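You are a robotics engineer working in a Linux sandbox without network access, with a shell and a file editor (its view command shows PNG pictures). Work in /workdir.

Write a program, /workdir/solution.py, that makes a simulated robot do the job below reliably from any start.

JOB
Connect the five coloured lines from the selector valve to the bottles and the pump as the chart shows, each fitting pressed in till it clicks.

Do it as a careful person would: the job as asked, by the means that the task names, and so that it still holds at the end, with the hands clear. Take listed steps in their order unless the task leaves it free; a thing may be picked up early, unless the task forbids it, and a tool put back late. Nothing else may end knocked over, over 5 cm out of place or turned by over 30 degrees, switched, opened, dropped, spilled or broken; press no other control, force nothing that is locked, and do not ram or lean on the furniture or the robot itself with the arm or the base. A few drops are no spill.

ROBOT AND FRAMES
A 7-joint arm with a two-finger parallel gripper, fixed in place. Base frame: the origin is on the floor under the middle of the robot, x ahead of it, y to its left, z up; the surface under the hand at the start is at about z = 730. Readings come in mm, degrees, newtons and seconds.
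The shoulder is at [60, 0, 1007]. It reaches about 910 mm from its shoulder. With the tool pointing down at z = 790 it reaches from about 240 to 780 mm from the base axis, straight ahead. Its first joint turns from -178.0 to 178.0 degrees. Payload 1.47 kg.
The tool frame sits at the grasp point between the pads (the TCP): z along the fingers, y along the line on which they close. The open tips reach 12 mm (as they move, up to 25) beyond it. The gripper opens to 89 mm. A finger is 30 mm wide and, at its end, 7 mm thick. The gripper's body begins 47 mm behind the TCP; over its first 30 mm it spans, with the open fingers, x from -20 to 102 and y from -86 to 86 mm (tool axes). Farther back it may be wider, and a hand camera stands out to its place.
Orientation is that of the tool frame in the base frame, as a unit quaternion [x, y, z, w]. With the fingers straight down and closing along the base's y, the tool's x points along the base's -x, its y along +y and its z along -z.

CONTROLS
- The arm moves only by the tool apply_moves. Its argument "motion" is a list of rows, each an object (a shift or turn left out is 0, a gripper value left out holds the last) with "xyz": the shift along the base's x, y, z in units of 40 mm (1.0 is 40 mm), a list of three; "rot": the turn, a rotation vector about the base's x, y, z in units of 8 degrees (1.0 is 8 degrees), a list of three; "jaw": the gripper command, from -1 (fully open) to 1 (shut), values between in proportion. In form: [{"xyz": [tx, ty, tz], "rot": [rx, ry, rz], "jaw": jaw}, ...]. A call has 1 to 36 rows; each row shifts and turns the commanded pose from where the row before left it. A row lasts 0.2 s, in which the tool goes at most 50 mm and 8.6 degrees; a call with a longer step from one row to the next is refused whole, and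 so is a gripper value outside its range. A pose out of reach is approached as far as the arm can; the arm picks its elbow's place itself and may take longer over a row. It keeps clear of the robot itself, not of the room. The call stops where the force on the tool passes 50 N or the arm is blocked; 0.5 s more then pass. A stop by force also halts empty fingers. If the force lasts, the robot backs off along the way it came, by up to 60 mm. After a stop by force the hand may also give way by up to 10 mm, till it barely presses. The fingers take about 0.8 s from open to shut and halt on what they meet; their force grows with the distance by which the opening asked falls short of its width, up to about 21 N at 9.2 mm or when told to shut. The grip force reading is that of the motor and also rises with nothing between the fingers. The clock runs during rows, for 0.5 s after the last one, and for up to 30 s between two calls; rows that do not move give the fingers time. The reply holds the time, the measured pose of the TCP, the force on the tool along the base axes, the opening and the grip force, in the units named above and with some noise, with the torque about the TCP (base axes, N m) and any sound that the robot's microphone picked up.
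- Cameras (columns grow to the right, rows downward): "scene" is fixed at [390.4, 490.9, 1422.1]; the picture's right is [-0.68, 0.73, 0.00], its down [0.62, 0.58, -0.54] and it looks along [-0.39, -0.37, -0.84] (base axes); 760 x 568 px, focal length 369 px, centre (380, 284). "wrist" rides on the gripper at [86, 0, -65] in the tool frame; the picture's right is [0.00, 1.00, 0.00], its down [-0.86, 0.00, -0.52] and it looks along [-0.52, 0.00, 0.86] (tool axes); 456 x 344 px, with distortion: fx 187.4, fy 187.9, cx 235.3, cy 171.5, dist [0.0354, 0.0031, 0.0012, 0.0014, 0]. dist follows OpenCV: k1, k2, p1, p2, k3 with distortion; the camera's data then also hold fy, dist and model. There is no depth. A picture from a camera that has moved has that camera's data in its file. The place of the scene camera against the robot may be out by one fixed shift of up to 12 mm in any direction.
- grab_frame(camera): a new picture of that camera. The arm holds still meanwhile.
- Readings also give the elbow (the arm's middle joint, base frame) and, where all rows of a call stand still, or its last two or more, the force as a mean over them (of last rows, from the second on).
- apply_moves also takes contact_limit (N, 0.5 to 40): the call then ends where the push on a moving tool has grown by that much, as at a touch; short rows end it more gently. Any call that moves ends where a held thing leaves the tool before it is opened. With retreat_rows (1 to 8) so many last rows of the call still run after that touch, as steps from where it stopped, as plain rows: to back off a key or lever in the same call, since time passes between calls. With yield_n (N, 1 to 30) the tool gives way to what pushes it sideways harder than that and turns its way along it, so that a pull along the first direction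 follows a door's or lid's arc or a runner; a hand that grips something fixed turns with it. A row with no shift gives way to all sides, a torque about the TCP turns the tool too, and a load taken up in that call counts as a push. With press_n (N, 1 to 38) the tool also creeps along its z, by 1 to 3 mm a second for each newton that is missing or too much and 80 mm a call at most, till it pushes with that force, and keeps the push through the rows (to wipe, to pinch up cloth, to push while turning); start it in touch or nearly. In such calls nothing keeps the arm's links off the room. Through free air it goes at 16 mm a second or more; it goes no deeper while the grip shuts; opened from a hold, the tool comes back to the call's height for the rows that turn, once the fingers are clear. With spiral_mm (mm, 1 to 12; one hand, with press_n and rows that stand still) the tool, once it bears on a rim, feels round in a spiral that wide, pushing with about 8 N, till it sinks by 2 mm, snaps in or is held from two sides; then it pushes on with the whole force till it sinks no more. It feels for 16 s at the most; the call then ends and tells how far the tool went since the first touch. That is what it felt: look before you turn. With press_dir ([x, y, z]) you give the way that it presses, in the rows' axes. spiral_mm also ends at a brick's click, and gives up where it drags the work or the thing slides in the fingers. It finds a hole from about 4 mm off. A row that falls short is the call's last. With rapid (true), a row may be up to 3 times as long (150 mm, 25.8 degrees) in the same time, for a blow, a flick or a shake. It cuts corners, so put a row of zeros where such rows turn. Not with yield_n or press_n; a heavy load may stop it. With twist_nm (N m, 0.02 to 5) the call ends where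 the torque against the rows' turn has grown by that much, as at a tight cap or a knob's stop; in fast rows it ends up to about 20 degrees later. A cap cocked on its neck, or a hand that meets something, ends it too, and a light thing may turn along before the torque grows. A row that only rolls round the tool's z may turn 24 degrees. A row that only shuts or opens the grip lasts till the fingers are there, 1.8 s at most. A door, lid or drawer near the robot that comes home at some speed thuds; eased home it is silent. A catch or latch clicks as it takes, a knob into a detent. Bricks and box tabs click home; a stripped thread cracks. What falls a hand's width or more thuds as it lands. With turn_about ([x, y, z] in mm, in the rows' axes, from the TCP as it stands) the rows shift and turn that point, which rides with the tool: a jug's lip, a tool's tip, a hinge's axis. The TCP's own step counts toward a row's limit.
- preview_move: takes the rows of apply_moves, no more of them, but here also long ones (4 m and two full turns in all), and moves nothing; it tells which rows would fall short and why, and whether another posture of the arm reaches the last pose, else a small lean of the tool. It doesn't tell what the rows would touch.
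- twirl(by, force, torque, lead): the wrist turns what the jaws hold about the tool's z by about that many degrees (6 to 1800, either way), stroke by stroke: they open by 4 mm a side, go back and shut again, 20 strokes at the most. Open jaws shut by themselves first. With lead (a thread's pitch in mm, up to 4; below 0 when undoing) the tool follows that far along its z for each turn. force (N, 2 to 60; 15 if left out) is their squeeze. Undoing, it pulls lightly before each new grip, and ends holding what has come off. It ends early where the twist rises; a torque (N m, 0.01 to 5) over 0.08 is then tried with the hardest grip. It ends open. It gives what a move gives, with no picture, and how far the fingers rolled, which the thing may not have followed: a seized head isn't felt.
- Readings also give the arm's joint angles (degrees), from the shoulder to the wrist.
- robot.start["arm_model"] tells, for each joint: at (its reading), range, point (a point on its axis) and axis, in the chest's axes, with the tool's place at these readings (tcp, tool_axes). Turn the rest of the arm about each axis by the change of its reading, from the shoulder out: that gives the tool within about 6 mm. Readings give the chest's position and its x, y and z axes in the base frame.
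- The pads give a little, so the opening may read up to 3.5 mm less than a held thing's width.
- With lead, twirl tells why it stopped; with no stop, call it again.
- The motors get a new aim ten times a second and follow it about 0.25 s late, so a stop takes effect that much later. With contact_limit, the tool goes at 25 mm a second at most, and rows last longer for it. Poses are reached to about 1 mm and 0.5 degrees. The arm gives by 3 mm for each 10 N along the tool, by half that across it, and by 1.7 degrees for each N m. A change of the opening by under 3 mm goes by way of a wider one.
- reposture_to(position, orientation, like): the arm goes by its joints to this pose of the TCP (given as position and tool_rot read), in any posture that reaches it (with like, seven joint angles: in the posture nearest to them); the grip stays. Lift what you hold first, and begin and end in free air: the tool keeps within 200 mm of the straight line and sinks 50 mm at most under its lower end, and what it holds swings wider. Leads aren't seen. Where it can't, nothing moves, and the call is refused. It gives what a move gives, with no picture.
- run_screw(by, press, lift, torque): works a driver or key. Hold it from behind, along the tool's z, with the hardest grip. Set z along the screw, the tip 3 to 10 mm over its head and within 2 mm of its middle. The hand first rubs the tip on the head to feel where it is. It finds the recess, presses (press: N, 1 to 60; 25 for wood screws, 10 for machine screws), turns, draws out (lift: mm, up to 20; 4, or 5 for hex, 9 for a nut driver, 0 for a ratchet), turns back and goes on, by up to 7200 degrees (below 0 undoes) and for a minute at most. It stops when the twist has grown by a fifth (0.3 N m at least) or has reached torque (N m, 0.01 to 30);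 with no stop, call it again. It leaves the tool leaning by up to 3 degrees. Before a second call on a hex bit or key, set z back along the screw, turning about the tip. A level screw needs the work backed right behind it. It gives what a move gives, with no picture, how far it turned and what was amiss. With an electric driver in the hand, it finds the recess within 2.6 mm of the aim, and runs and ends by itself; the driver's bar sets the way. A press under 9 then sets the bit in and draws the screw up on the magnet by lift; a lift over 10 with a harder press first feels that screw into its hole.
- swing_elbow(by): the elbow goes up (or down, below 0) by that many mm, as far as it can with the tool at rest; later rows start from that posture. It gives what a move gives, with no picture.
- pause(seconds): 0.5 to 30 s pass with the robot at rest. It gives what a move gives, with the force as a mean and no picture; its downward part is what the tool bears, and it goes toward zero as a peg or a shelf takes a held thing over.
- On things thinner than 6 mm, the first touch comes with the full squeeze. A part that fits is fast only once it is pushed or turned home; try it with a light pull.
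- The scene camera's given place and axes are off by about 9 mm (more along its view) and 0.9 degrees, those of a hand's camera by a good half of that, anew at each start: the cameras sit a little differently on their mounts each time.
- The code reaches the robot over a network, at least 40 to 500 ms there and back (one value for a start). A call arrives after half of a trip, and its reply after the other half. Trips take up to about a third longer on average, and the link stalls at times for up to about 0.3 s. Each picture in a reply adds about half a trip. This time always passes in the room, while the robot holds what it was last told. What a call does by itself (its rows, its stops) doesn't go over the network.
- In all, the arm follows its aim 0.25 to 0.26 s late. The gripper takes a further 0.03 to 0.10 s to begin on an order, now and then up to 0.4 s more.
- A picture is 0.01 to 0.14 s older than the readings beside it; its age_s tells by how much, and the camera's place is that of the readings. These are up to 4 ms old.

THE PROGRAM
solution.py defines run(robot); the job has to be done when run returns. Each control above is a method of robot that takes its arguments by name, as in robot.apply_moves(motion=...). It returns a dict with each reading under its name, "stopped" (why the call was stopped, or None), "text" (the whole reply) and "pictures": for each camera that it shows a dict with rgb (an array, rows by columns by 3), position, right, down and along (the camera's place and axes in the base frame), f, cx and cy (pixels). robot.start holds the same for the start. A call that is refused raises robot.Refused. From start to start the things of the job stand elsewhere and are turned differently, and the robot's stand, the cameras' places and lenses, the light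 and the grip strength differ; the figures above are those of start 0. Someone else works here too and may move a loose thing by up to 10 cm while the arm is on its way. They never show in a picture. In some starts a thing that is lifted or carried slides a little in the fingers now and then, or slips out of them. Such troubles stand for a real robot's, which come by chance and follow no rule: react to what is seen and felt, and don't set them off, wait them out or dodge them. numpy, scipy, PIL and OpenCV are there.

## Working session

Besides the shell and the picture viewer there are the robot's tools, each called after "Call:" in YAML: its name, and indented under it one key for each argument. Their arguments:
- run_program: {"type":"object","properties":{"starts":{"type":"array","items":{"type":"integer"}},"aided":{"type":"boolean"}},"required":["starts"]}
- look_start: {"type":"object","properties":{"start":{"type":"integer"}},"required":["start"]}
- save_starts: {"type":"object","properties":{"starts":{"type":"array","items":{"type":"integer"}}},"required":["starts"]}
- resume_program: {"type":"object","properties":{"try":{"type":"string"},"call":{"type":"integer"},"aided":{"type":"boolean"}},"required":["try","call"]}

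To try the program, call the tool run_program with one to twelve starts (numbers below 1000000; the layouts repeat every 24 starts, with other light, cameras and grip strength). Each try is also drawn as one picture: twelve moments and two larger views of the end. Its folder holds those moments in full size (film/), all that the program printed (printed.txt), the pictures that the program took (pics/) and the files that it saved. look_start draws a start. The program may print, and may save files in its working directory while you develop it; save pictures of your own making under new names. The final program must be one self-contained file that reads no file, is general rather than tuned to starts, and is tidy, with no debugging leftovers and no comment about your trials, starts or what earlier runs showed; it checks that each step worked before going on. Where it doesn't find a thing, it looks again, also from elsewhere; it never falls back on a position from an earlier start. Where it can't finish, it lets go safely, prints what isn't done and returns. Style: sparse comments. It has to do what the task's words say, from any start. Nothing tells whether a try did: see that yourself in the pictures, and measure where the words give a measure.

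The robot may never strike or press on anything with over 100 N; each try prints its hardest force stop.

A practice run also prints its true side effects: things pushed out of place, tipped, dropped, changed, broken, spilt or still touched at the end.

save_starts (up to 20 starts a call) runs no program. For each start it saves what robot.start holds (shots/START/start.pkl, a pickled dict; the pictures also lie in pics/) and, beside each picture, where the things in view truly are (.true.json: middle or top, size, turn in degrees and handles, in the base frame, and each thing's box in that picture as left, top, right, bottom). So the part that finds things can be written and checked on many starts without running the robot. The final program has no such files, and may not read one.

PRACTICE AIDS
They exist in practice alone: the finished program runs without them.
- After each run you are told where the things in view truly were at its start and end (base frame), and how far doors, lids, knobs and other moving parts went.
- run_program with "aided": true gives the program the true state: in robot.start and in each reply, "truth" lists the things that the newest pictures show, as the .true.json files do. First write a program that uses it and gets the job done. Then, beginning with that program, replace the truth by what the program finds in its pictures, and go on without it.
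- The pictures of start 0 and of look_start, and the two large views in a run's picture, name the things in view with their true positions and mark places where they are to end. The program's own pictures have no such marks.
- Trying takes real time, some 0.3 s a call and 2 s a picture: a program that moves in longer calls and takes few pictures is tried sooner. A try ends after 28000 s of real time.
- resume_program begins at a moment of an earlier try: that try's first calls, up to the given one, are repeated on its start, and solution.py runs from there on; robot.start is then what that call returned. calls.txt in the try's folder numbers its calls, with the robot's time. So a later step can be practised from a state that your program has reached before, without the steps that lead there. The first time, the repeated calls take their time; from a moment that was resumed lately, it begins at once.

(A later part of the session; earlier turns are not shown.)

View /workdir/v/sc0.png

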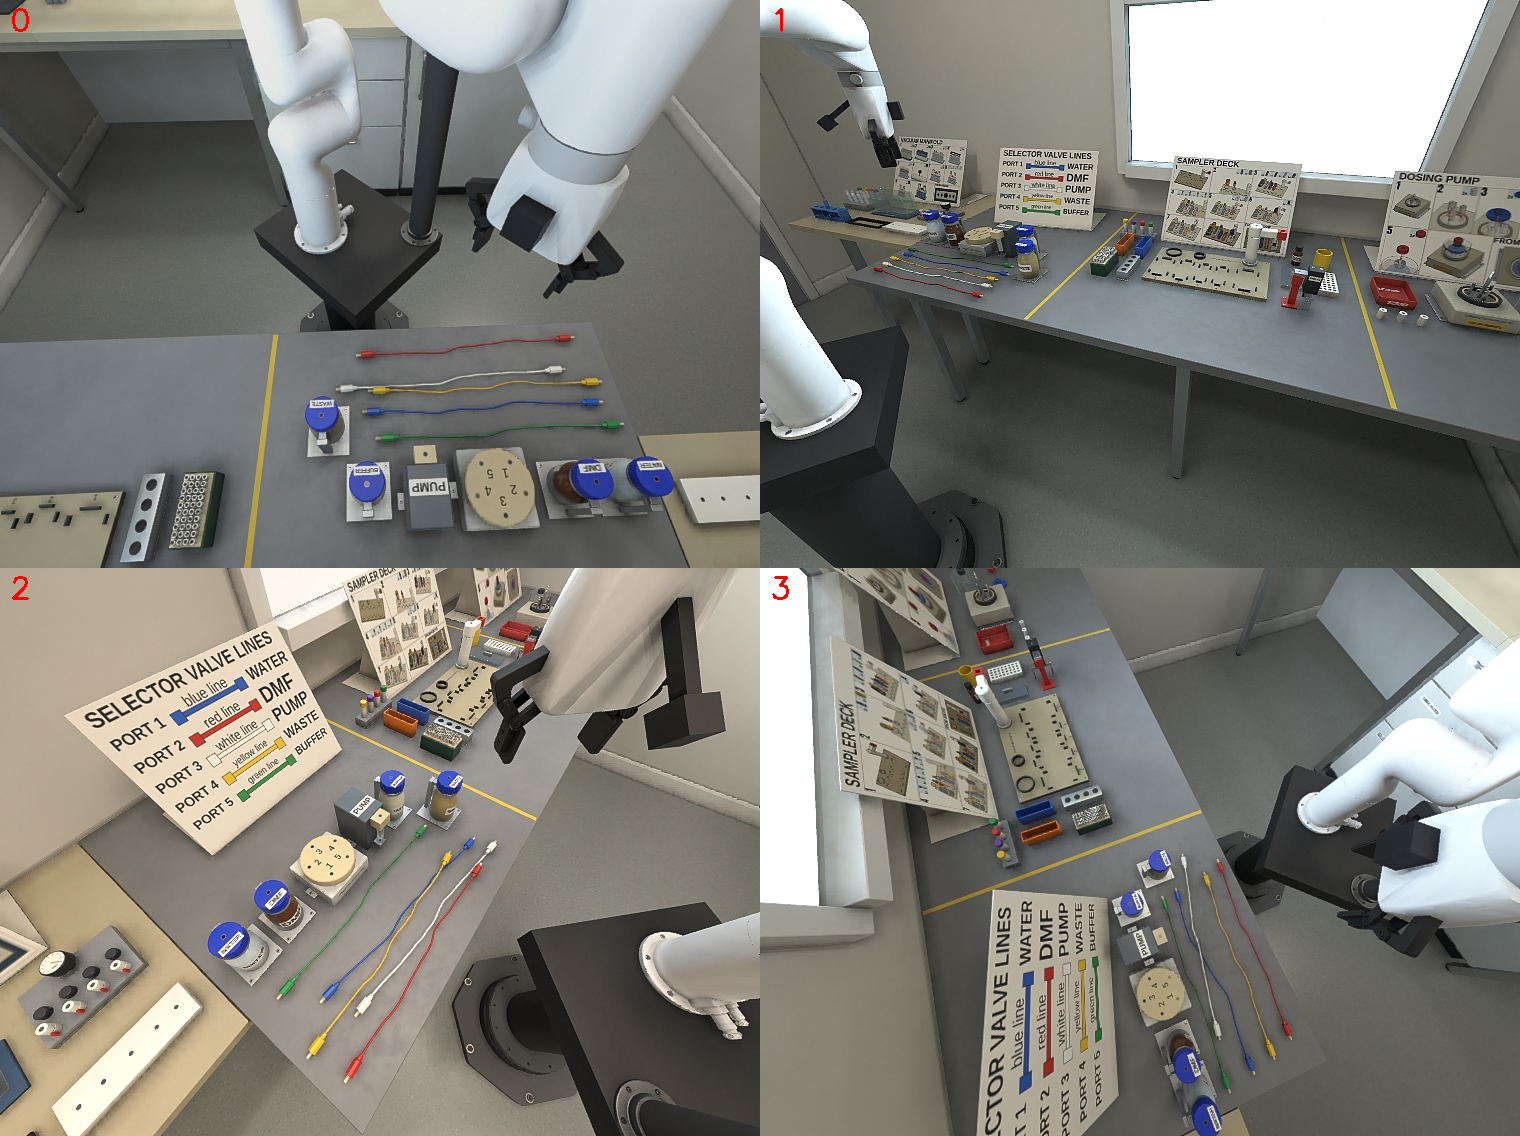

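View /workdir/v/wr0.png

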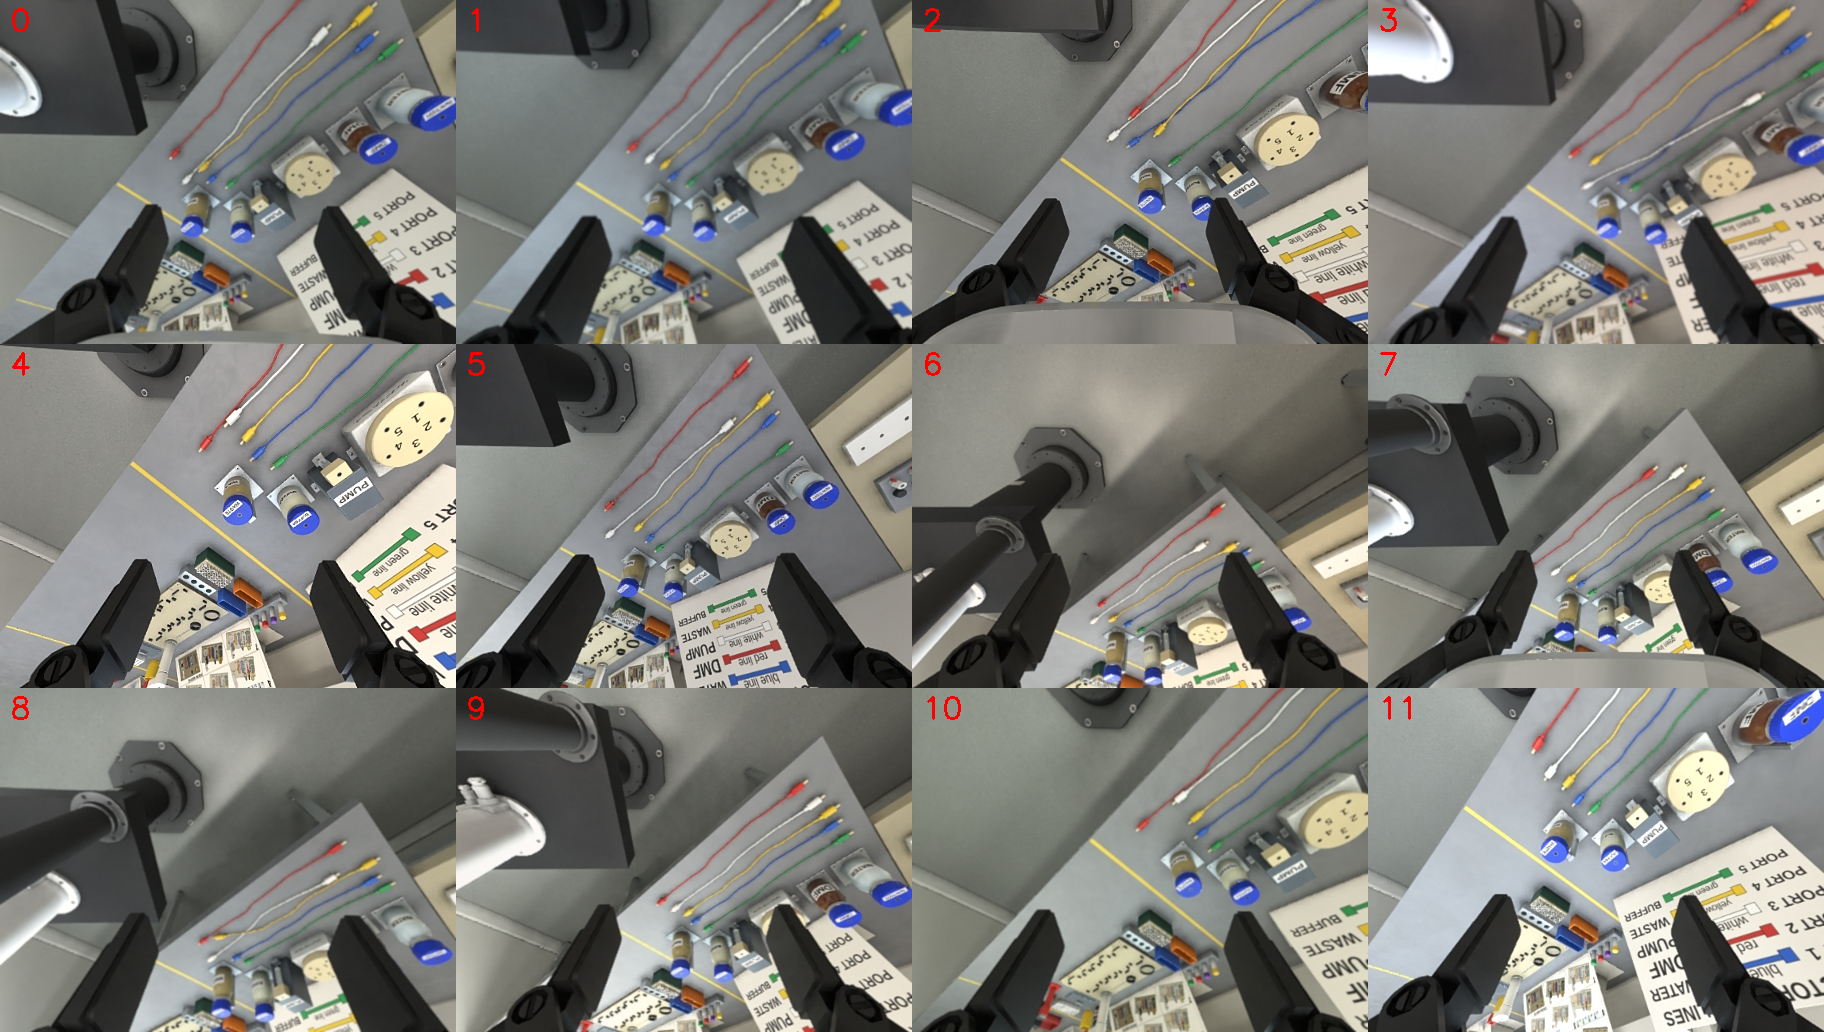

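View /workdir/v/wr1.png

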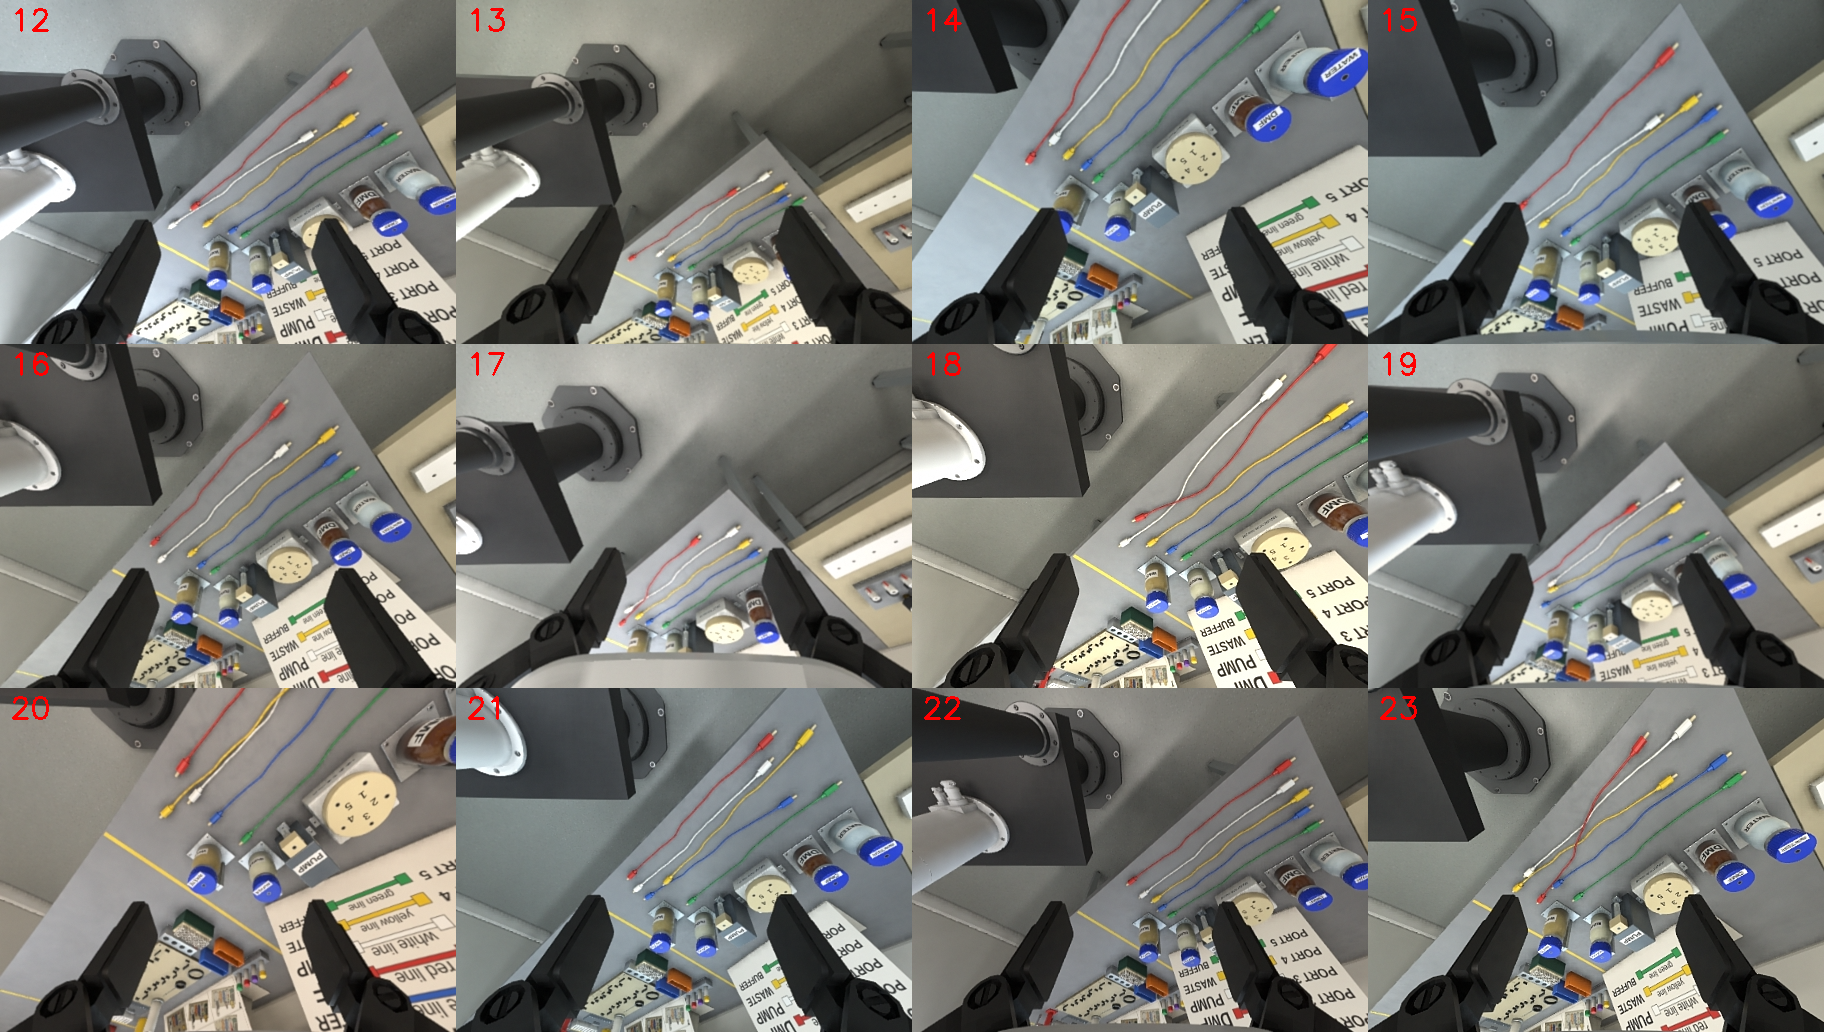

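View /workdir/v/sc1.png

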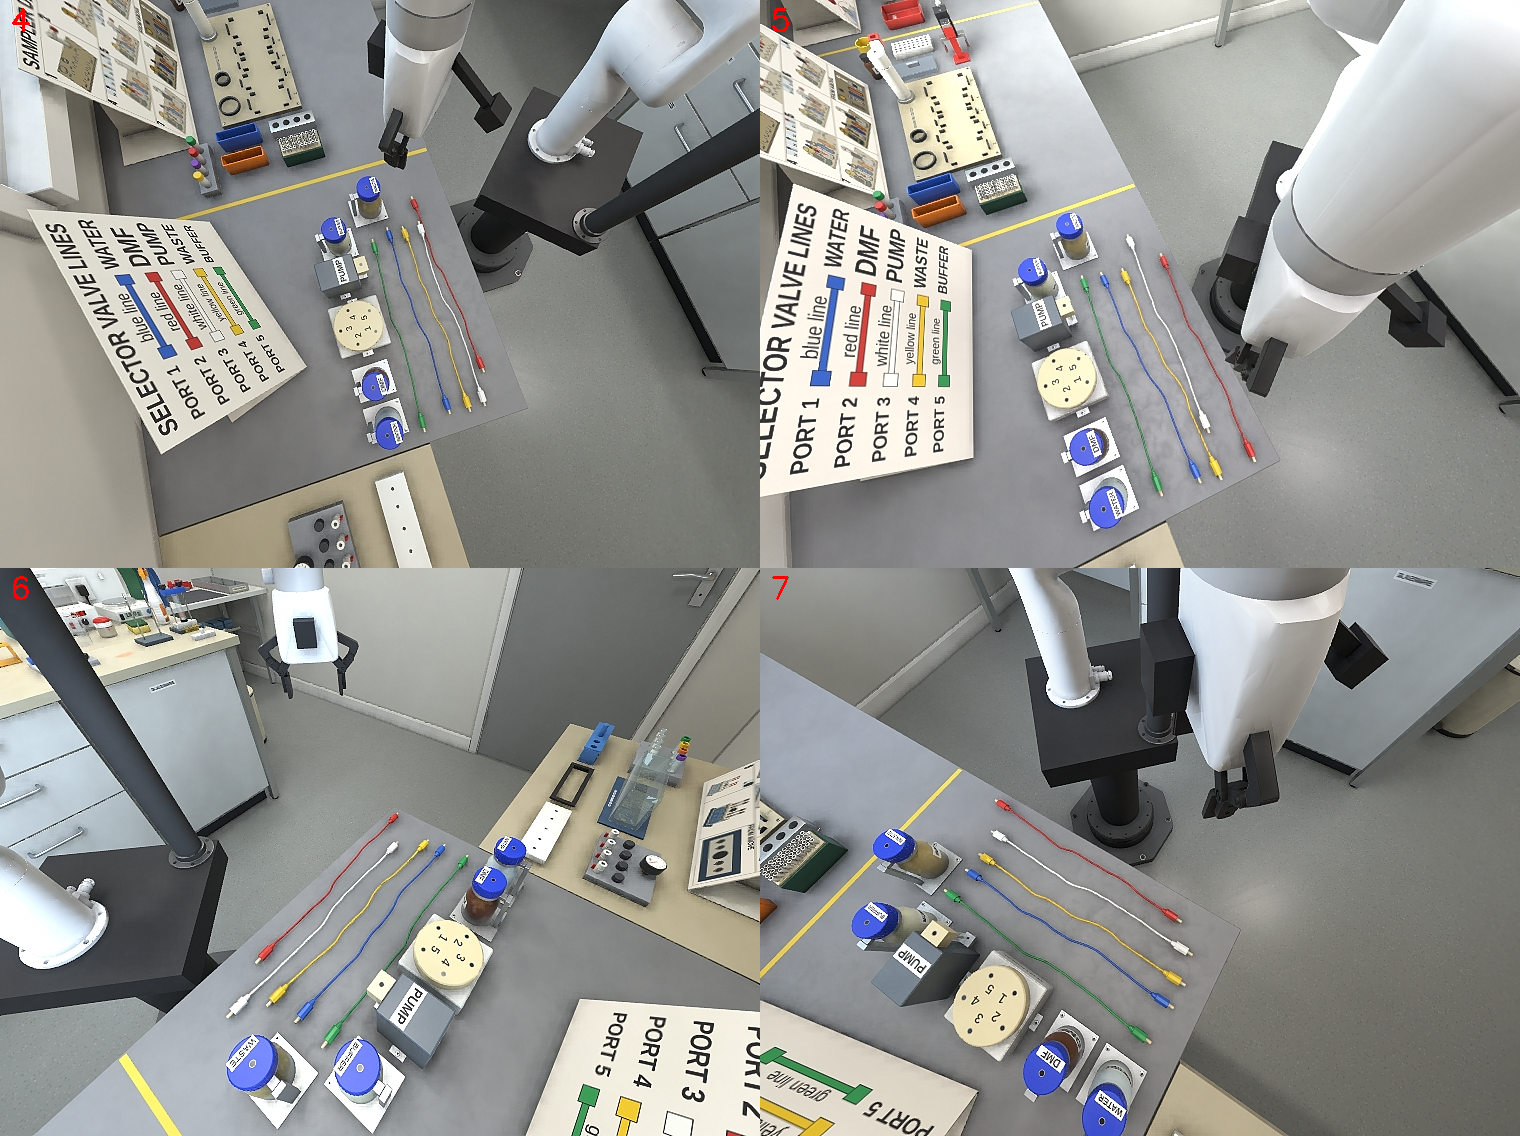

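View /workdir/v/sc4.png

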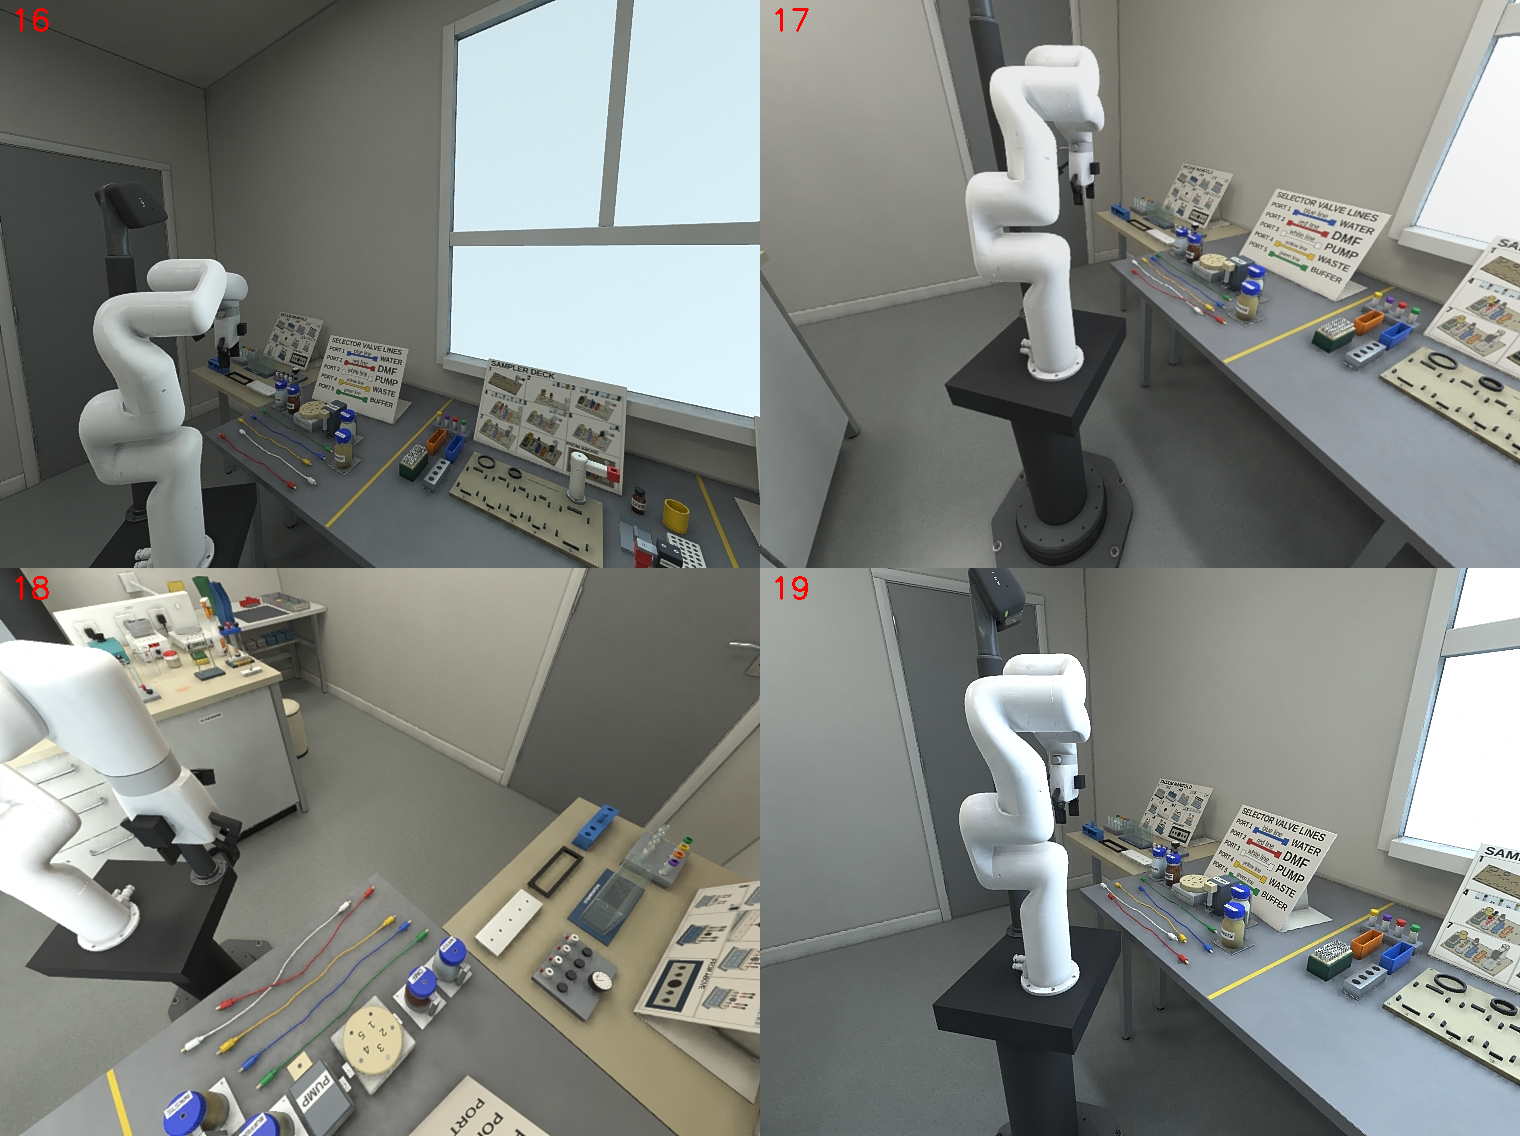

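```bash
cd /workdir; python3 -c "
import pickle,json,numpy as np
from scipy.spatial.transform import Rotation as R
np.set_printoptions(precision=2,suppress=True)
for s in range(24):
    d=pickle.load(open(f'shots/{s}/start.pkl','rb'))
    w=d['pictures']['wrist'];Rt=R.from_quat(d['tool_rot']).as_matrix()
    print(s,Rt.T@(w['position']-d['position']),Rt.T@w['along'],w['f'],w['fy'],w['cx'],w['cy'],w['dist'])
for s in range(24):
    t=json.load(open(f'shots/{s}/pics/000_scene.true.json'))['things']
    print(s,[(x['name'][:1],[int(c) for c in x['centre']],int(x['yaw'])) for x in t if 'fitting' in x['name']], set(x['name'] for x in t if 'fitting' not in x['name'] and 'line' not in x['name']))
"
```

```text
0 [ 86.8  -0.3 -64.9] [-0.52 -0.    0.86] 187.4 187.9 235.3 171.5 [0.04 0.   0.   0.   0.  ]
1 [ 87.2   0.6 -65.1] [-0.52 -0.    0.86] 187.4 187.9 235.3 171.5 [0.04 0.   0.   0.   0.  ]
2 [ 86.1  -0.8 -64.8] [-0.52  0.    0.86] 187.4 187.9 235.3 171.5 [0.04 0.   0.   0.   0.  ]
3 [ 87.3  -0.4 -64.8] [-0.52 -0.    0.86] 187.4 187.9 235.3 171.5 [0.04 0.   0.   0.   0.  ]
4 [ 85.1  -0.6 -64.8] [-0.52  0.    0.86] 187.4 187.9 235.3 171.5 [0.04 0.   0.   0.   0.  ]
5 [ 86.3   0.6 -64.6] [-0.52  0.    0.86] 187.4 187.9 235.3 171.5 [0.04 0.   0.   0.   0.  ]
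6 [ 87.2    0.73 -65.1 ] [-0.52 -0.    0.86] 187.4 187.9 235.3 171.5 [0.04 0.   0.   0.   0.  ]
7 [ 82.4   0.3 -60.5] [-0.52  0.    0.86] 187.4 187.9 235.3 171.5 [0.04 0.   0.   0.   0.  ]
8 [ 86.8   0.9 -65. ] [-0.52  0.    0.86] 187.4 187.9 235.3 171.5 [0.04 0.   0.   0.   0.  ]
9 [ 86.5  -0.9 -65. ] [-0.52 -0.    0.86] 187.4 187.9 235.3 171.5 [0.04 0.   0.   0.   0.  ]
10 [ 86.2  -1.  -64.9] [-0.52  0.    0.86] 187.4 187.9 235.3 171.5 [0.04 0.   0.   0.   0.  ]
11 [ 86.1   1.3 -65.2] [-0.52 -0.    0.86] 187.4 187.9 235.3 171.5 [0.04 0.   0.   0.   0.  ]
12 [ 86.9   0.5 -64.7] [-0.52  0.    0.85] 187.4 187.9 235.3 171.5 [0.04 0.   0.   0.   0.  ]
13 [ 85.7  -0.8 -64.8] [-0.52  0.    0.86] 187.4 187.9 235.3 171.5 [0.04 0.   0.   0.   0.  ]
14 [ 86.6  -0.6 -65. ] [-0.52  0.    0.86] 187.4 187.9 235.3 171.5 [0.04 0.   0.   0.   0.  ]
15 [ 87.2  -0.2 -65. ] [-0.52 -0.    0.86] 187.4 187.9 235.3 171.5 [0.04 0.   0.   0.   0.  ]
16 [ 87.   -0.7 -64.9] [-0.52 -0.    0.86] 187.4 187.9 235.3 171.5 [0.04 0.   0.   0.   0.  ]
17 [ 85.8   0.9 -64.9] [-0.52 -0.    0.86] 187.4 187.9 235.3 171.5 [0.04 0.   0.   0.   0.  ]
18 [ 85.8  -0.5 -65.1] [-0.52  0.    0.86] 187.4 187.9 235.3 171.5 [0.04 0.   0.   0.   0.  ]
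19 [ 87.3   0.2 -64.9] [-0.52  0.    0.86] 187.4 187.9 235.3 171.5 [0.04 0.   0.   0.   0.  ]
20 [ 86.1   0.7 -64.9] [-0.52  0.    0.86] 187.4 187.9 235.3 171.5 [0.04 0.   0.   0.   0.  ]
21 [ 86.1   0.9 -64.9] [-0.52  0.    0.86] 187.4 187.9 235.3 171.5 [0.04 0.   0.   0.   0.  ]
22 [ 86.3   1.  -64.8] [-0.52  0.    0.85] 187.4 187.9 235.3 171.5 [0.04 0.   0.   0.   0.  ]
23 [ 85.1   0.1 -64.8] [-0.52  0.    0.86] 187.4 187.9 235.3 171.5 [0.04 0.   0.   0.   0.  ]
0 [('r', [-88, 559, 736], 48), ('r', [208, 290, 736], 48), ('w', [-15, 577, 736], 48), ('w', [282, 309, 736], 48), ('y', [-40, 639, 736], 45), ('y', [243, 356, 736], 45), ('b', [-5, 657, 736], 45), ('b', [278, 374, 736], 45), ('g', [7, 701, 736], 46), ('g', [294, 422, 736], 46)] set()
1 [('r', [64, 576, 736], 43), ('r', [339, 284, 736], 43), ('w', [84, 605, 736], 45), ('w', [367, 322, 736], 45), ('y', [102, 639, 736], 45), ('y', [385, 356, 736], 45), ('b', [136, 657, 736], 45), ('b', [419, 374, 736], 45), ('g', [146, 695, 736], 47), ('g', [437, 420, 736], 47)] set()
2 [('r', [14, 552, 736], 45), ('r', [297, 269, 736], 45), ('w', [91, 527, 736], 40), ('w', [346, 220, 736], 40), ('y', [49, 603, 736], 44), ('y', [334, 322, 737], 47), ('b', [118, 580, 736], 38), ('b', [362, 263, 736], 38), ('g', [135, 649, 736], 44), ('g', [411, 359, 736], 44)] set()
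3 [('r', [8, 560, 736], 41), ('r', [269, 258, 736], 41), ('w', [153, 624, 736], 37), ('w', [364, 284, 736], 32), ('y', [32, 612, 736], 40), ('y', [290, 307, 736], 40), ('b', [66, 657, 736], 44), ('b', [346, 377, 736], 36), ('g', [104, 709, 736], 42), ('g', [369, 410, 736], 42)] set()
4 [('r', [1, 581, 736], 47), ('r', [296, 310, 736], 48), ('w', [-29, 643, 736], 44), ('w', [253, 361, 736], 43), ('y', [-6, 668, 736], 45), ('y', [281, 389, 736], 48), ('b', [30, 692, 736], 45), ('b', [313, 409, 736], 45), ('g', [62, 748, 736], 42), ('g', [331, 452, 736], 42)] {'tip rack'}
5 [('r', [33, 589, 736], 42), ('r', [303, 294, 736], 42), ('w', [122, 573, 736], 42), ('w', [389, 276, 736], 42), ('y', [81, 637, 736], 46), ('y', [367, 358, 736], 46), ('b', [113, 655, 736], 47), ('b', [406, 383, 736], 47), ('g', [167, 697, 736], 43), ('g', [442, 406, 736], 43)] set()
6 [('r', [-154, 610, 736], 48), ('r', [143, 342, 736], 48), ('w', [-62, 592, 736], 45), ('w', [221, 311, 736], 45), ('y', [-59, 659, 736], 43), ('y', [214, 367, 736], 43), ('b', [-40, 692, 736], 45), ('b', [243, 409, 736], 45), ('g', [-3, 731, 736], 45), ('g', [279, 448, 736], 45)] set()
7 [('r', [-20, 568, 736], 43), ('r', [251, 274, 736], 43), ('w', [-21, 625, 736], 45), ('w', [262, 342, 736], 45), ('y', [3, 666, 736], 45), ('y', [288, 384, 736], 45), ('b', [30, 692, 736], 45), ('b', [313, 409, 736], 45), ('g', [76, 729, 736], 44), ('g', [353, 440, 736], 44)] set()
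8 [('r', [-46, 598, 736], 46), ('r', [241, 319, 736], 46), ('w', [27, 607, 736], 46), ('w', [319, 337, 736], 45), ('y', [-12, 673, 736], 45), ('y', [223, 363, 736], 11), ('b', [30, 692, 736], 45), ('b', [313, 409, 736], 45), ('g', [48, 727, 736], 45), ('g', [331, 444, 736], 45)] set()
9 [('r', [-14, 564, 736], 46), ('r', [272, 284, 736], 46), ('w', [13, 605, 736], 45), ('w', [296, 322, 736], 45), ('y', [31, 639, 736], 45), ('y', [314, 356, 736], 45), ('b', [61, 656, 736], 46), ('b', [347, 377, 736], 46), ('g', [88, 689, 736], 46), ('g', [378, 414, 736], 46)] set()
10 [('r', [159, 495, 736], 44), ('r', [437, 208, 736], 44), ('w', [112, 581, 736], 42), ('w', [380, 284, 736], 42), ('y', [137, 604, 736], 45), ('y', [420, 321, 736], 45), ('b', [172, 622, 736], 45), ('b', [455, 339, 736], 45), ('g', [212, 665, 736], 44), ('g', [488, 375, 736], 44)] set()
11 [('r', [30, 511, 736], 46), ('r', [320, 235, 736], 46), ('w', [84, 534, 736], 45), ('w', [367, 251, 736], 45), ('y', [102, 568, 736], 45), ('y', [385, 286, 736], 45), ('b', [136, 586, 736], 45), ('b', [419, 303, 736], 45), ('g', [154, 621, 736], 45), ('g', [437, 338, 736], 45)] set()
12 [('r', [-131, 597, 736], 45), ('r', [153, 316, 736], 45), ('w', [-30, 564, 736], 38), ('w', [218, 250, 736], 38), ('y', [-61, 633, 736], 44), ('y', [215, 343, 736], 44), ('b', [-40, 692, 736], 45), ('b', [243, 409, 736], 45), ('g', [-23, 727, 736], 45), ('g', [260, 444, 736], 45)] set()
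13 [('r', [116, 526, 736], 42), ('r', [382, 227, 736], 42), ('w', [70, 595, 736], 46), ('w', [360, 320, 736], 46), ('y', [102, 639, 736], 45), ('y', [385, 356, 736], 45), ('b', [136, 657, 736], 45), ('b', [419, 374, 736], 45), ('g', [145, 698, 736], 46), ('g', [433, 420, 736], 46)] set()
14 [('r', [-9, 493, 736], 48), ('r', [291, 228, 736], 48), ('w', [-35, 574, 736], 45), ('w', [247, 290, 736], 45), ('y', [5, 599, 736], 44), ('y', [281, 309, 736], 44), ('b', [27, 628, 736], 44), ('b', [307, 342, 736], 44), ('g', [63, 650, 736], 44), ('g', [342, 363, 736], 44)] set()
15 [('r', [0, 539, 736], 46), ('r', [289, 262, 736], 46), ('w', [97, 535, 736], 42), ('w', [366, 240, 736], 42), ('y', [65, 591, 736], 44), ('y', [344, 304, 736], 44), ('b', [84, 629, 736], 46), ('b', [374, 353, 736], 46), ('g', [125, 654, 736], 45), ('g', [410, 373, 736], 45)] set()
16 [('r', [-19, 474, 736], 46), ('r', [267, 195, 736], 46), ('w', [47, 489, 736], 44), ('w', [325, 201, 736], 44), ('y', [22, 568, 736], 45), ('y', [304, 285, 736], 45), ('b', [66, 586, 736], 45), ('b', [349, 303, 736], 45), ('g', [95, 629, 736], 44), ('g', [371, 339, 736], 44)] set()
17 [('r', [99, 518, 736], 51), ('r', [423, 289, 736], 52), ('w', [72, 600, 736], 46), ('w', [357, 321, 736], 42), ('y', [107, 631, 736], 45), ('y', [388, 347, 736], 45), ('b', [136, 657, 736], 45), ('b', [419, 374, 736], 45), ('g', [437, 424, 736], 47)] set()
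18 [('r', [-60, 602, 736], 56), ('r', [217, 333, 736], 28), ('w', [-16, 545, 736], 50), ('w', [288, 294, 736], 37), ('y', [18, 656, 736], 43), ('y', [288, 361, 736], 43), ('b', [30, 692, 736], 45), ('b', [313, 409, 736], 45), ('g', [52, 732, 736], 45), ('g', [334, 449, 736], 45)] set()
19 [('r', [71, 427, 736], 43), ('r', [341, 132, 736], 42), ('w', [20, 507, 736], 45), ('w', [304, 224, 736], 45), ('y', [70, 520, 736], 46), ('y', [331, 221, 736], 30), ('b', [157, 509, 736], 37), ('b', [398, 190, 736], 33), ('g', [146, 590, 736], 40), ('g', [405, 285, 736], 40)] set()
20 [('r', [-42, 581, 736], 46), ('r', [248, 305, 736], 46), ('w', [15, 603, 736], 45), ('w', [295, 320, 736], 44), ('y', [85, 581, 736], -144), ('y', [324, 262, 736], 38), ('b', [61, 643, 736], 44), ('b', [338, 355, 736], 44), ('g', [83, 682, 736], 48), ('g', [382, 417, 736], 48)] set()
21 [('r', [65, 471, 736], 45), ('r', [350, 191, 736], 45), ('w', [106, 478, 736], 51), ('w', [393, 200, 736], 43), ('y', [61, 537, 736], 56), ('y', [369, 280, 736], 50), ('b', [169, 536, 736], 39), ('b', [422, 226, 736], 38), ('g', [147, 614, 736], 47), ('g', [440, 342, 736], 47)] set()
22 [('r', [-56, 620, 736], 43), ('r', [215, 326, 736], 43), ('w', [-22, 640, 736], 45), ('w', [261, 357, 736], 45), ('y', [-4, 675, 736], 45), ('y', [279, 392, 736], 45), ('b', [30, 692, 736], 45), ('b', [313, 409, 736], 45), ('g', [63, 727, 736], 44), ('g', [342, 440, 736], 44)] set()
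23 [('r', [-8, 548, 736], 51), ('r', [326, 333, 736], 54), ('w', [-29, 613, 736], 45), ('w', [243, 320, 736], 43), ('y', [48, 603, 736], 38), ('y', [288, 283, 736], 42), ('b', [18, 683, 736], 41), ('b', [279, 380, 736], 41), ('g', [46, 718, 736], 43), ('g', [320, 427, 736], 43)] set()
```

```bash
cd /workdir; mkdir -p dev; cat > dev/base.py <<'EOF'
import pickle, time
import numpy as np, cv2
from scipy.spatial.transform import Rotation as Rot
UP=np.array([0,0,1.0])
def unit(v):
    v=np.asarray(v,float); return v/np.linalg.norm(v)
def heading(deg):
    a=np.radians(deg); return np.array([np.cos(a),np.sin(a),0])
def tool(yaw,pitch):
    """tool x toward heading yaw, raised by pitch"""
    h=heading(yaw); a=np.radians(pitch)
    x=h*np.cos(a)+UP*np.sin(a); z=h*np.sin(a)-UP*np.cos(a)
    return np.column_stack([x,np.cross(z,x),z])
class Arm:
    def __init__(s,robot):
        s.r=robot; s.frames=[]; s.take(robot.start)
    def take(s,r):
        s.last=r
        if 'position' in r:
            s.p=np.array(r['position'],float); s.R=Rot.from_quat(r['tool_rot']).as_matrix()
        return r
    def go(s,p=None,R=None,jaw=None,step=40,turn=8,hold=0,say=True,**kw):
        p=s.p if p is None else np.asarray(p,float); R=s.R if R is None else R
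        d=p-s.p; w=Rot.from_matrix(R@s.R.T).as_rotvec(degrees=True)
        n=max(1,int(np.ceil(max(np.linalg.norm(d)/step,np.linalg.norm(w)/turn))))
        rows=[dict(xyz=list(d/n/40),rot=list(w/n/8)) for _ in range(n)]+[dict(xyz=[0,0,0]) for _ in range(hold)]
        if jaw is not None: rows[0]['jaw']=jaw
        for i in range(0,len(rows),36):
            r=s.take(s.r.apply_moves(motion=rows[i:i+36],**kw))
            if r['stopped']: break
        if say: print('go',np.round(p,1),'->',r['position'],'err',round(np.degrees(Rot.from_matrix(R@s.R.T).magnitude()),2),'F',r['wrist_force'],'op',r['opening'],r['gripper_force'],'q',r['joint angles'],r['stopped'],'t',r['clock'])
        return r
    def rows(s,rows,**kw):
        r=s.take(s.r.apply_moves(motion=rows,**kw)); return r
    def snap(s,cam='wrist',tag=''):
        r=s.r.grab_frame(camera=cam)
        f=dict(r['pictures'][cam]); f.update(p=s.p.copy(),R=s.R.copy(),cam=cam,tag=tag,truth=r.get('truth'),opening=s.last['opening'])
        s.frames.append(f); return r
    def save(s):
        pickle.dump(s.frames,open('frames.pkl','wb'))
EOF
cat > dev/tri.py <<'EOF'
import pickle,numpy as np,cv2
d=pickle.load(open('shots/0/start.pkl','rb'))
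def ray(c,uv):
    K=np.array([[c['f'],0,c['cx']],[0,c.get('fy',c['f']),c['cy']],[0,0,1]])
    x=cv2.undistortPoints(np.array([[uv]],float),K,np.array(c.get('dist',[0]*5),float))[0,0]
    v=x[0]*c['right']+x[1]*c['down']+c['along'];return c['position'],v/np.linalg.norm(v)
def tri(rs):
    A=0;b=0
    for o,v in rs:
        M=np.eye(3)-np.outer(v,v);A=A+M;b=b+M@o
    return np.linalg.solve(A,b)
S=d['pictures']['scene'];W=d['pictures']['wrist']
for n,a,b in [('waste',(321,415),(195,229)),('buffer',(367,484),(241,235)),('pump',(425,453),(264,205)),('valve',(500,488),(309,174)),('dmf',(594,481),(381,149)),('water',(653,478),(438,113))]:
    p=tri([ray(S,a),ray(W,b)]);print(n,p.round(),'u,v',round((p[0]+p[1])/2**.5),round((p[1]-p[0])/2**.5))
EOF
python3 dev/tri.py
```

```text
waste [355. 338. 825.] u,v 490 -12
buffer [373. 451. 826.] u,v 583 55
pump [283. 493. 823.] u,v 549 148
valve [234. 603. 773.] u,v 592 261
dmf [148. 686. 831.] u,v 590 381
water [ 88. 744. 833.] u,v 588 464
```

```bash
cd /workdir; cat dev/base.py > solution.py; cat >> solution.py <<'EOF'
def P(u,v,z): return heading(45)*u+heading(135)*v+UP*z
def run(robot):
    a=Arm(robot); t=time.time()
    print(a.snap()['text'])
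    r=a.go(P(420,250,1000),tool(110,15)); print(r['text'], r.keys(), r['pictures'].keys())
    a.go(P(450,250,1000),tool(45,31)); a.snap()
    for u,v,z in [(550,260,840),(520,150,880),(540,55,880),(450,-12,880),(550,420,890)]:
        a.go(P(u,v,920),tool(45,31)); a.go(P(u,v,z),tool(45,31)); a.snap(); a.go(P(u,v,920))
    a.go(P(400,400,900),tool(135,31))
    a.go([-88,559,790],tool(138,31)); a.snap()
    a.go([-88,559,775],tool(138,45),jaw=0.2); a.snap(); a.snap('scene')
    a.go([-88,559,775],tool(138,45),jaw=1,hold=4); a.snap()
    a.go(P(430,300,900),tool(170,0),jaw=-1); a.snap()
    a.go(P(480,300,860),tool(190,-30)); a.snap(); a.snap('scene')
    a.save(); print(time.time()-t)
EOF
```

```text
(no output)
```

Call:
run_program:
  starts: [0]
  aided: true

```text
start 0: the program ran to its end; ended at 53 s after 37 calls; force stops 0; side effects: none; picture: runs/003_start0/film.png
truly, at the start (base frame, mm): red line middle [60.0, 425.0, 732.0]; red fitting middle [-88.0, 559.0, 736.0], turned 48.0 degrees; red fitting middle [208.0, 290.0, 736.0], turned 48.0 degrees; white line middle [133.0, 443.0, 732.0]; white fitting middle [-15.0, 577.0, 736.0], turned 48.0 degrees; white fitting middle [282.0, 309.0, 736.0], turned 48.0 degrees; yellow line middle [102.0, 498.0, 732.0]; yellow fitting middle [-40.0, 639.0, 736.0], turned 45.0 degrees; yellow fitting middle [243.0, 356.0, 736.0], turned 45.0 degrees; blue line middle [136.0, 515.0, 732.0]; blue fitting middle [-5.0, 657.0, 736.0], turned 45.0 degrees; blue fitting middle [278.0, 374.0, 736.0], turned 45.0 degrees; green line middle [151.0, 562.0, 732.0]; green fitting middle [7.0, 701.0, 736.0], turned 46.0 degrees; green fitting middle [294.0, 422.0, 736.0], turned 46.0 degrees
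truly, at the end (base frame, mm): red line middle [60.0, 425.0, 732.0]; red fitting middle [208.0, 290.0, 736.0], turned 48.0 degrees; white line middle [133.0, 443.0, 732.0]; white fitting middle [282.0, 309.0, 736.0], turned 48.0 degrees; yellow line middle [102.0, 498.0, 732.0]; yellow fitting middle [243.0, 356.0, 736.0], turned 45.0 degrees; blue line middle [136.0, 515.0, 732.0]; blue fitting middle [278.0, 374.0, 736.0], turned 45.0 degrees; green line middle [151.0, 562.0, 732.0]; green fitting middle [7.0, 701.0, 736.0], turned 46.0 degrees; green fitting middle [294.0, 422.0, 736.0], turned 46.0 degrees; manifold cover middle [-25.0, 902.0, 739.0], turned -45.0 degrees; line chart middle [472.0, 772.0, 863.0], turned -34.0 degrees
.6 473.8 880. ] -> [261.6, 474.4, 879.7] err 0.29 F [-0.1, 0.1, -0.4] op 88.8 0.0 q [49.9, 4.4, 16.1, 136.9, -50.9, 15.1, 67.6] None t 15.2
go [261.6 473.8 920. ] -> [261.6, 472.5, 918.9] err 0.11 F [0.1, -0.3, 0.3] op 88.8 0.1 q [49.5, -1.5, 17.9, 137.5, -36.1, 18.7, 54.5] None t 17.3
go [342.9 420.7 920. ] -> [342.2, 421.1, 920.8] err 0.21 F [0.3, 0.6, -0.7] op 88.8 0.0 q [45.1, -3.7, 10.2, 141.9, -23.2, 11.9, 31.7] None t 18.8
go [342.9 420.7 880. ] -> [344.2, 420.2, 879.4] err 0.29 F [-0.4, 0.0, -0.4] op 88.8 0.0 q [42.6, 2.7, 9.6, 141.5, -42.2, 6.5, 48.0] None t 20.3
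go [342.9 420.7 920. ] -> [342.6, 421.2, 920.8] err 0.0 F [0.4, 0.1, 0.0] op 88.8 0.0 q [43.5, -3.6, 11.8, 141.7, -23.5, 12.2, 32.2] None t 22.2
go [326.7 309.7 920. ] -> [326.4, 309.6, 918.6] err 0.12 F [0.6, 0.7, -0.5] op 88.8 0.1 q [48.8, -23.4, -0.3, 161.8, -10.5, 10.9, 13.4] None t 23.9
go [326.7 309.7 880. ] -> [327.2, 309.6, 880.9] err 0.26 F [0.4, -0.2, -0.5] op 88.8 0.1 q [44.6, -15.9, 2.7, 163.5, -13.4, 1.6, 15.4] None t 25.2
go [326.7 309.7 920. ] -> [326.7, 308.9, 919.4] err 0.0 F [-1.1, -0.2, 0.0] op 88.8 0.0 q [49.4, -23.6, -1.0, 161.7, -10.2, 11.4, 12.6] None t 27.0
go [ 91.9 685.9 920. ] -> [92.1, 686.9, 921.7] err 0.29 F [-0.2, 0.2, 0.8] op 88.8 0.1 q [66.2, 36.6, 35.7, 87.5, -57.9, 52.9, 80.7] None t 31.1
go [ 91.9 685.9 890. ] -> [91.6, 685.3, 890.3] err 0.23 F [-0.1, 0.0, -0.3] op 88.8 0.0 q [66.7, 38.6, 34.1, 89.0, -60.0, 50.1, 83.4] None t 32.4
go [ 91.9 685.9 920. ] -> [91.8, 686.3, 919.3] err 0.0 F [-0.1, -0.1, -0.1] op 88.8 0.1 q [66.3, 36.7, 35.3, 87.6, -57.3, 52.5, 80.6] None t 34.9
go [  0.  565.7 900. ] -> [-0.4, 565.5, 900.0] err 0.23 F [-0.1, -0.8, -0.8] op 88.8 0.0 q [18.2, 47.1, 78.5, 121.2, -45.7, 31.3, -15.8] None t 38.4
go [-88. 559. 790.] -> [-87.0, 559.0, 789.7] err 0.12 F [0.4, -0.3, 0.3] op 88.8 0.1 q [42.3, 49.8, 55.7, 120.0, -60.5, 14.8, -1.1] None t 40.3
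go [-88. 559. 775.] -> [-86.5, 559.8, 775.2] err 0.16 F [-0.7, 0.7, -0.2] op 35.2 0.1 q [51.6, 49.1, 37.3, 120.2, -71.6, -13.2, 8.4] None t 42.3
go [-88. 559. 775.] -> [-89.5, 558.1, 775.2] err 0.06 F [-0.1, 1.0, -0.1] op 0.1 15.5 q [52.5, 48.7, 36.6, 120.5, -71.2, -13.9, 8.5] None t 45.5
go [ 91.9 516.2 900. ] -> [91.2, 515.4, 900.8] err 0.39 F [0.4, 0.4, 0.0] op 88.7 0.0 q [20.3, 44.5, 81.7, 109.1, -46.9, 70.7, -51.9] None t 48.8
go [127.3 551.5 860. ] -> [127.2, 551.9, 858.7] err 0.33 F [0.0, -0.3, 0.2] op 88.7 0.0 q [40.5, 41.7, 65.3, 107.1, -72.1, 75.9, -55.3] None t 51.4
25.978230237960815
```

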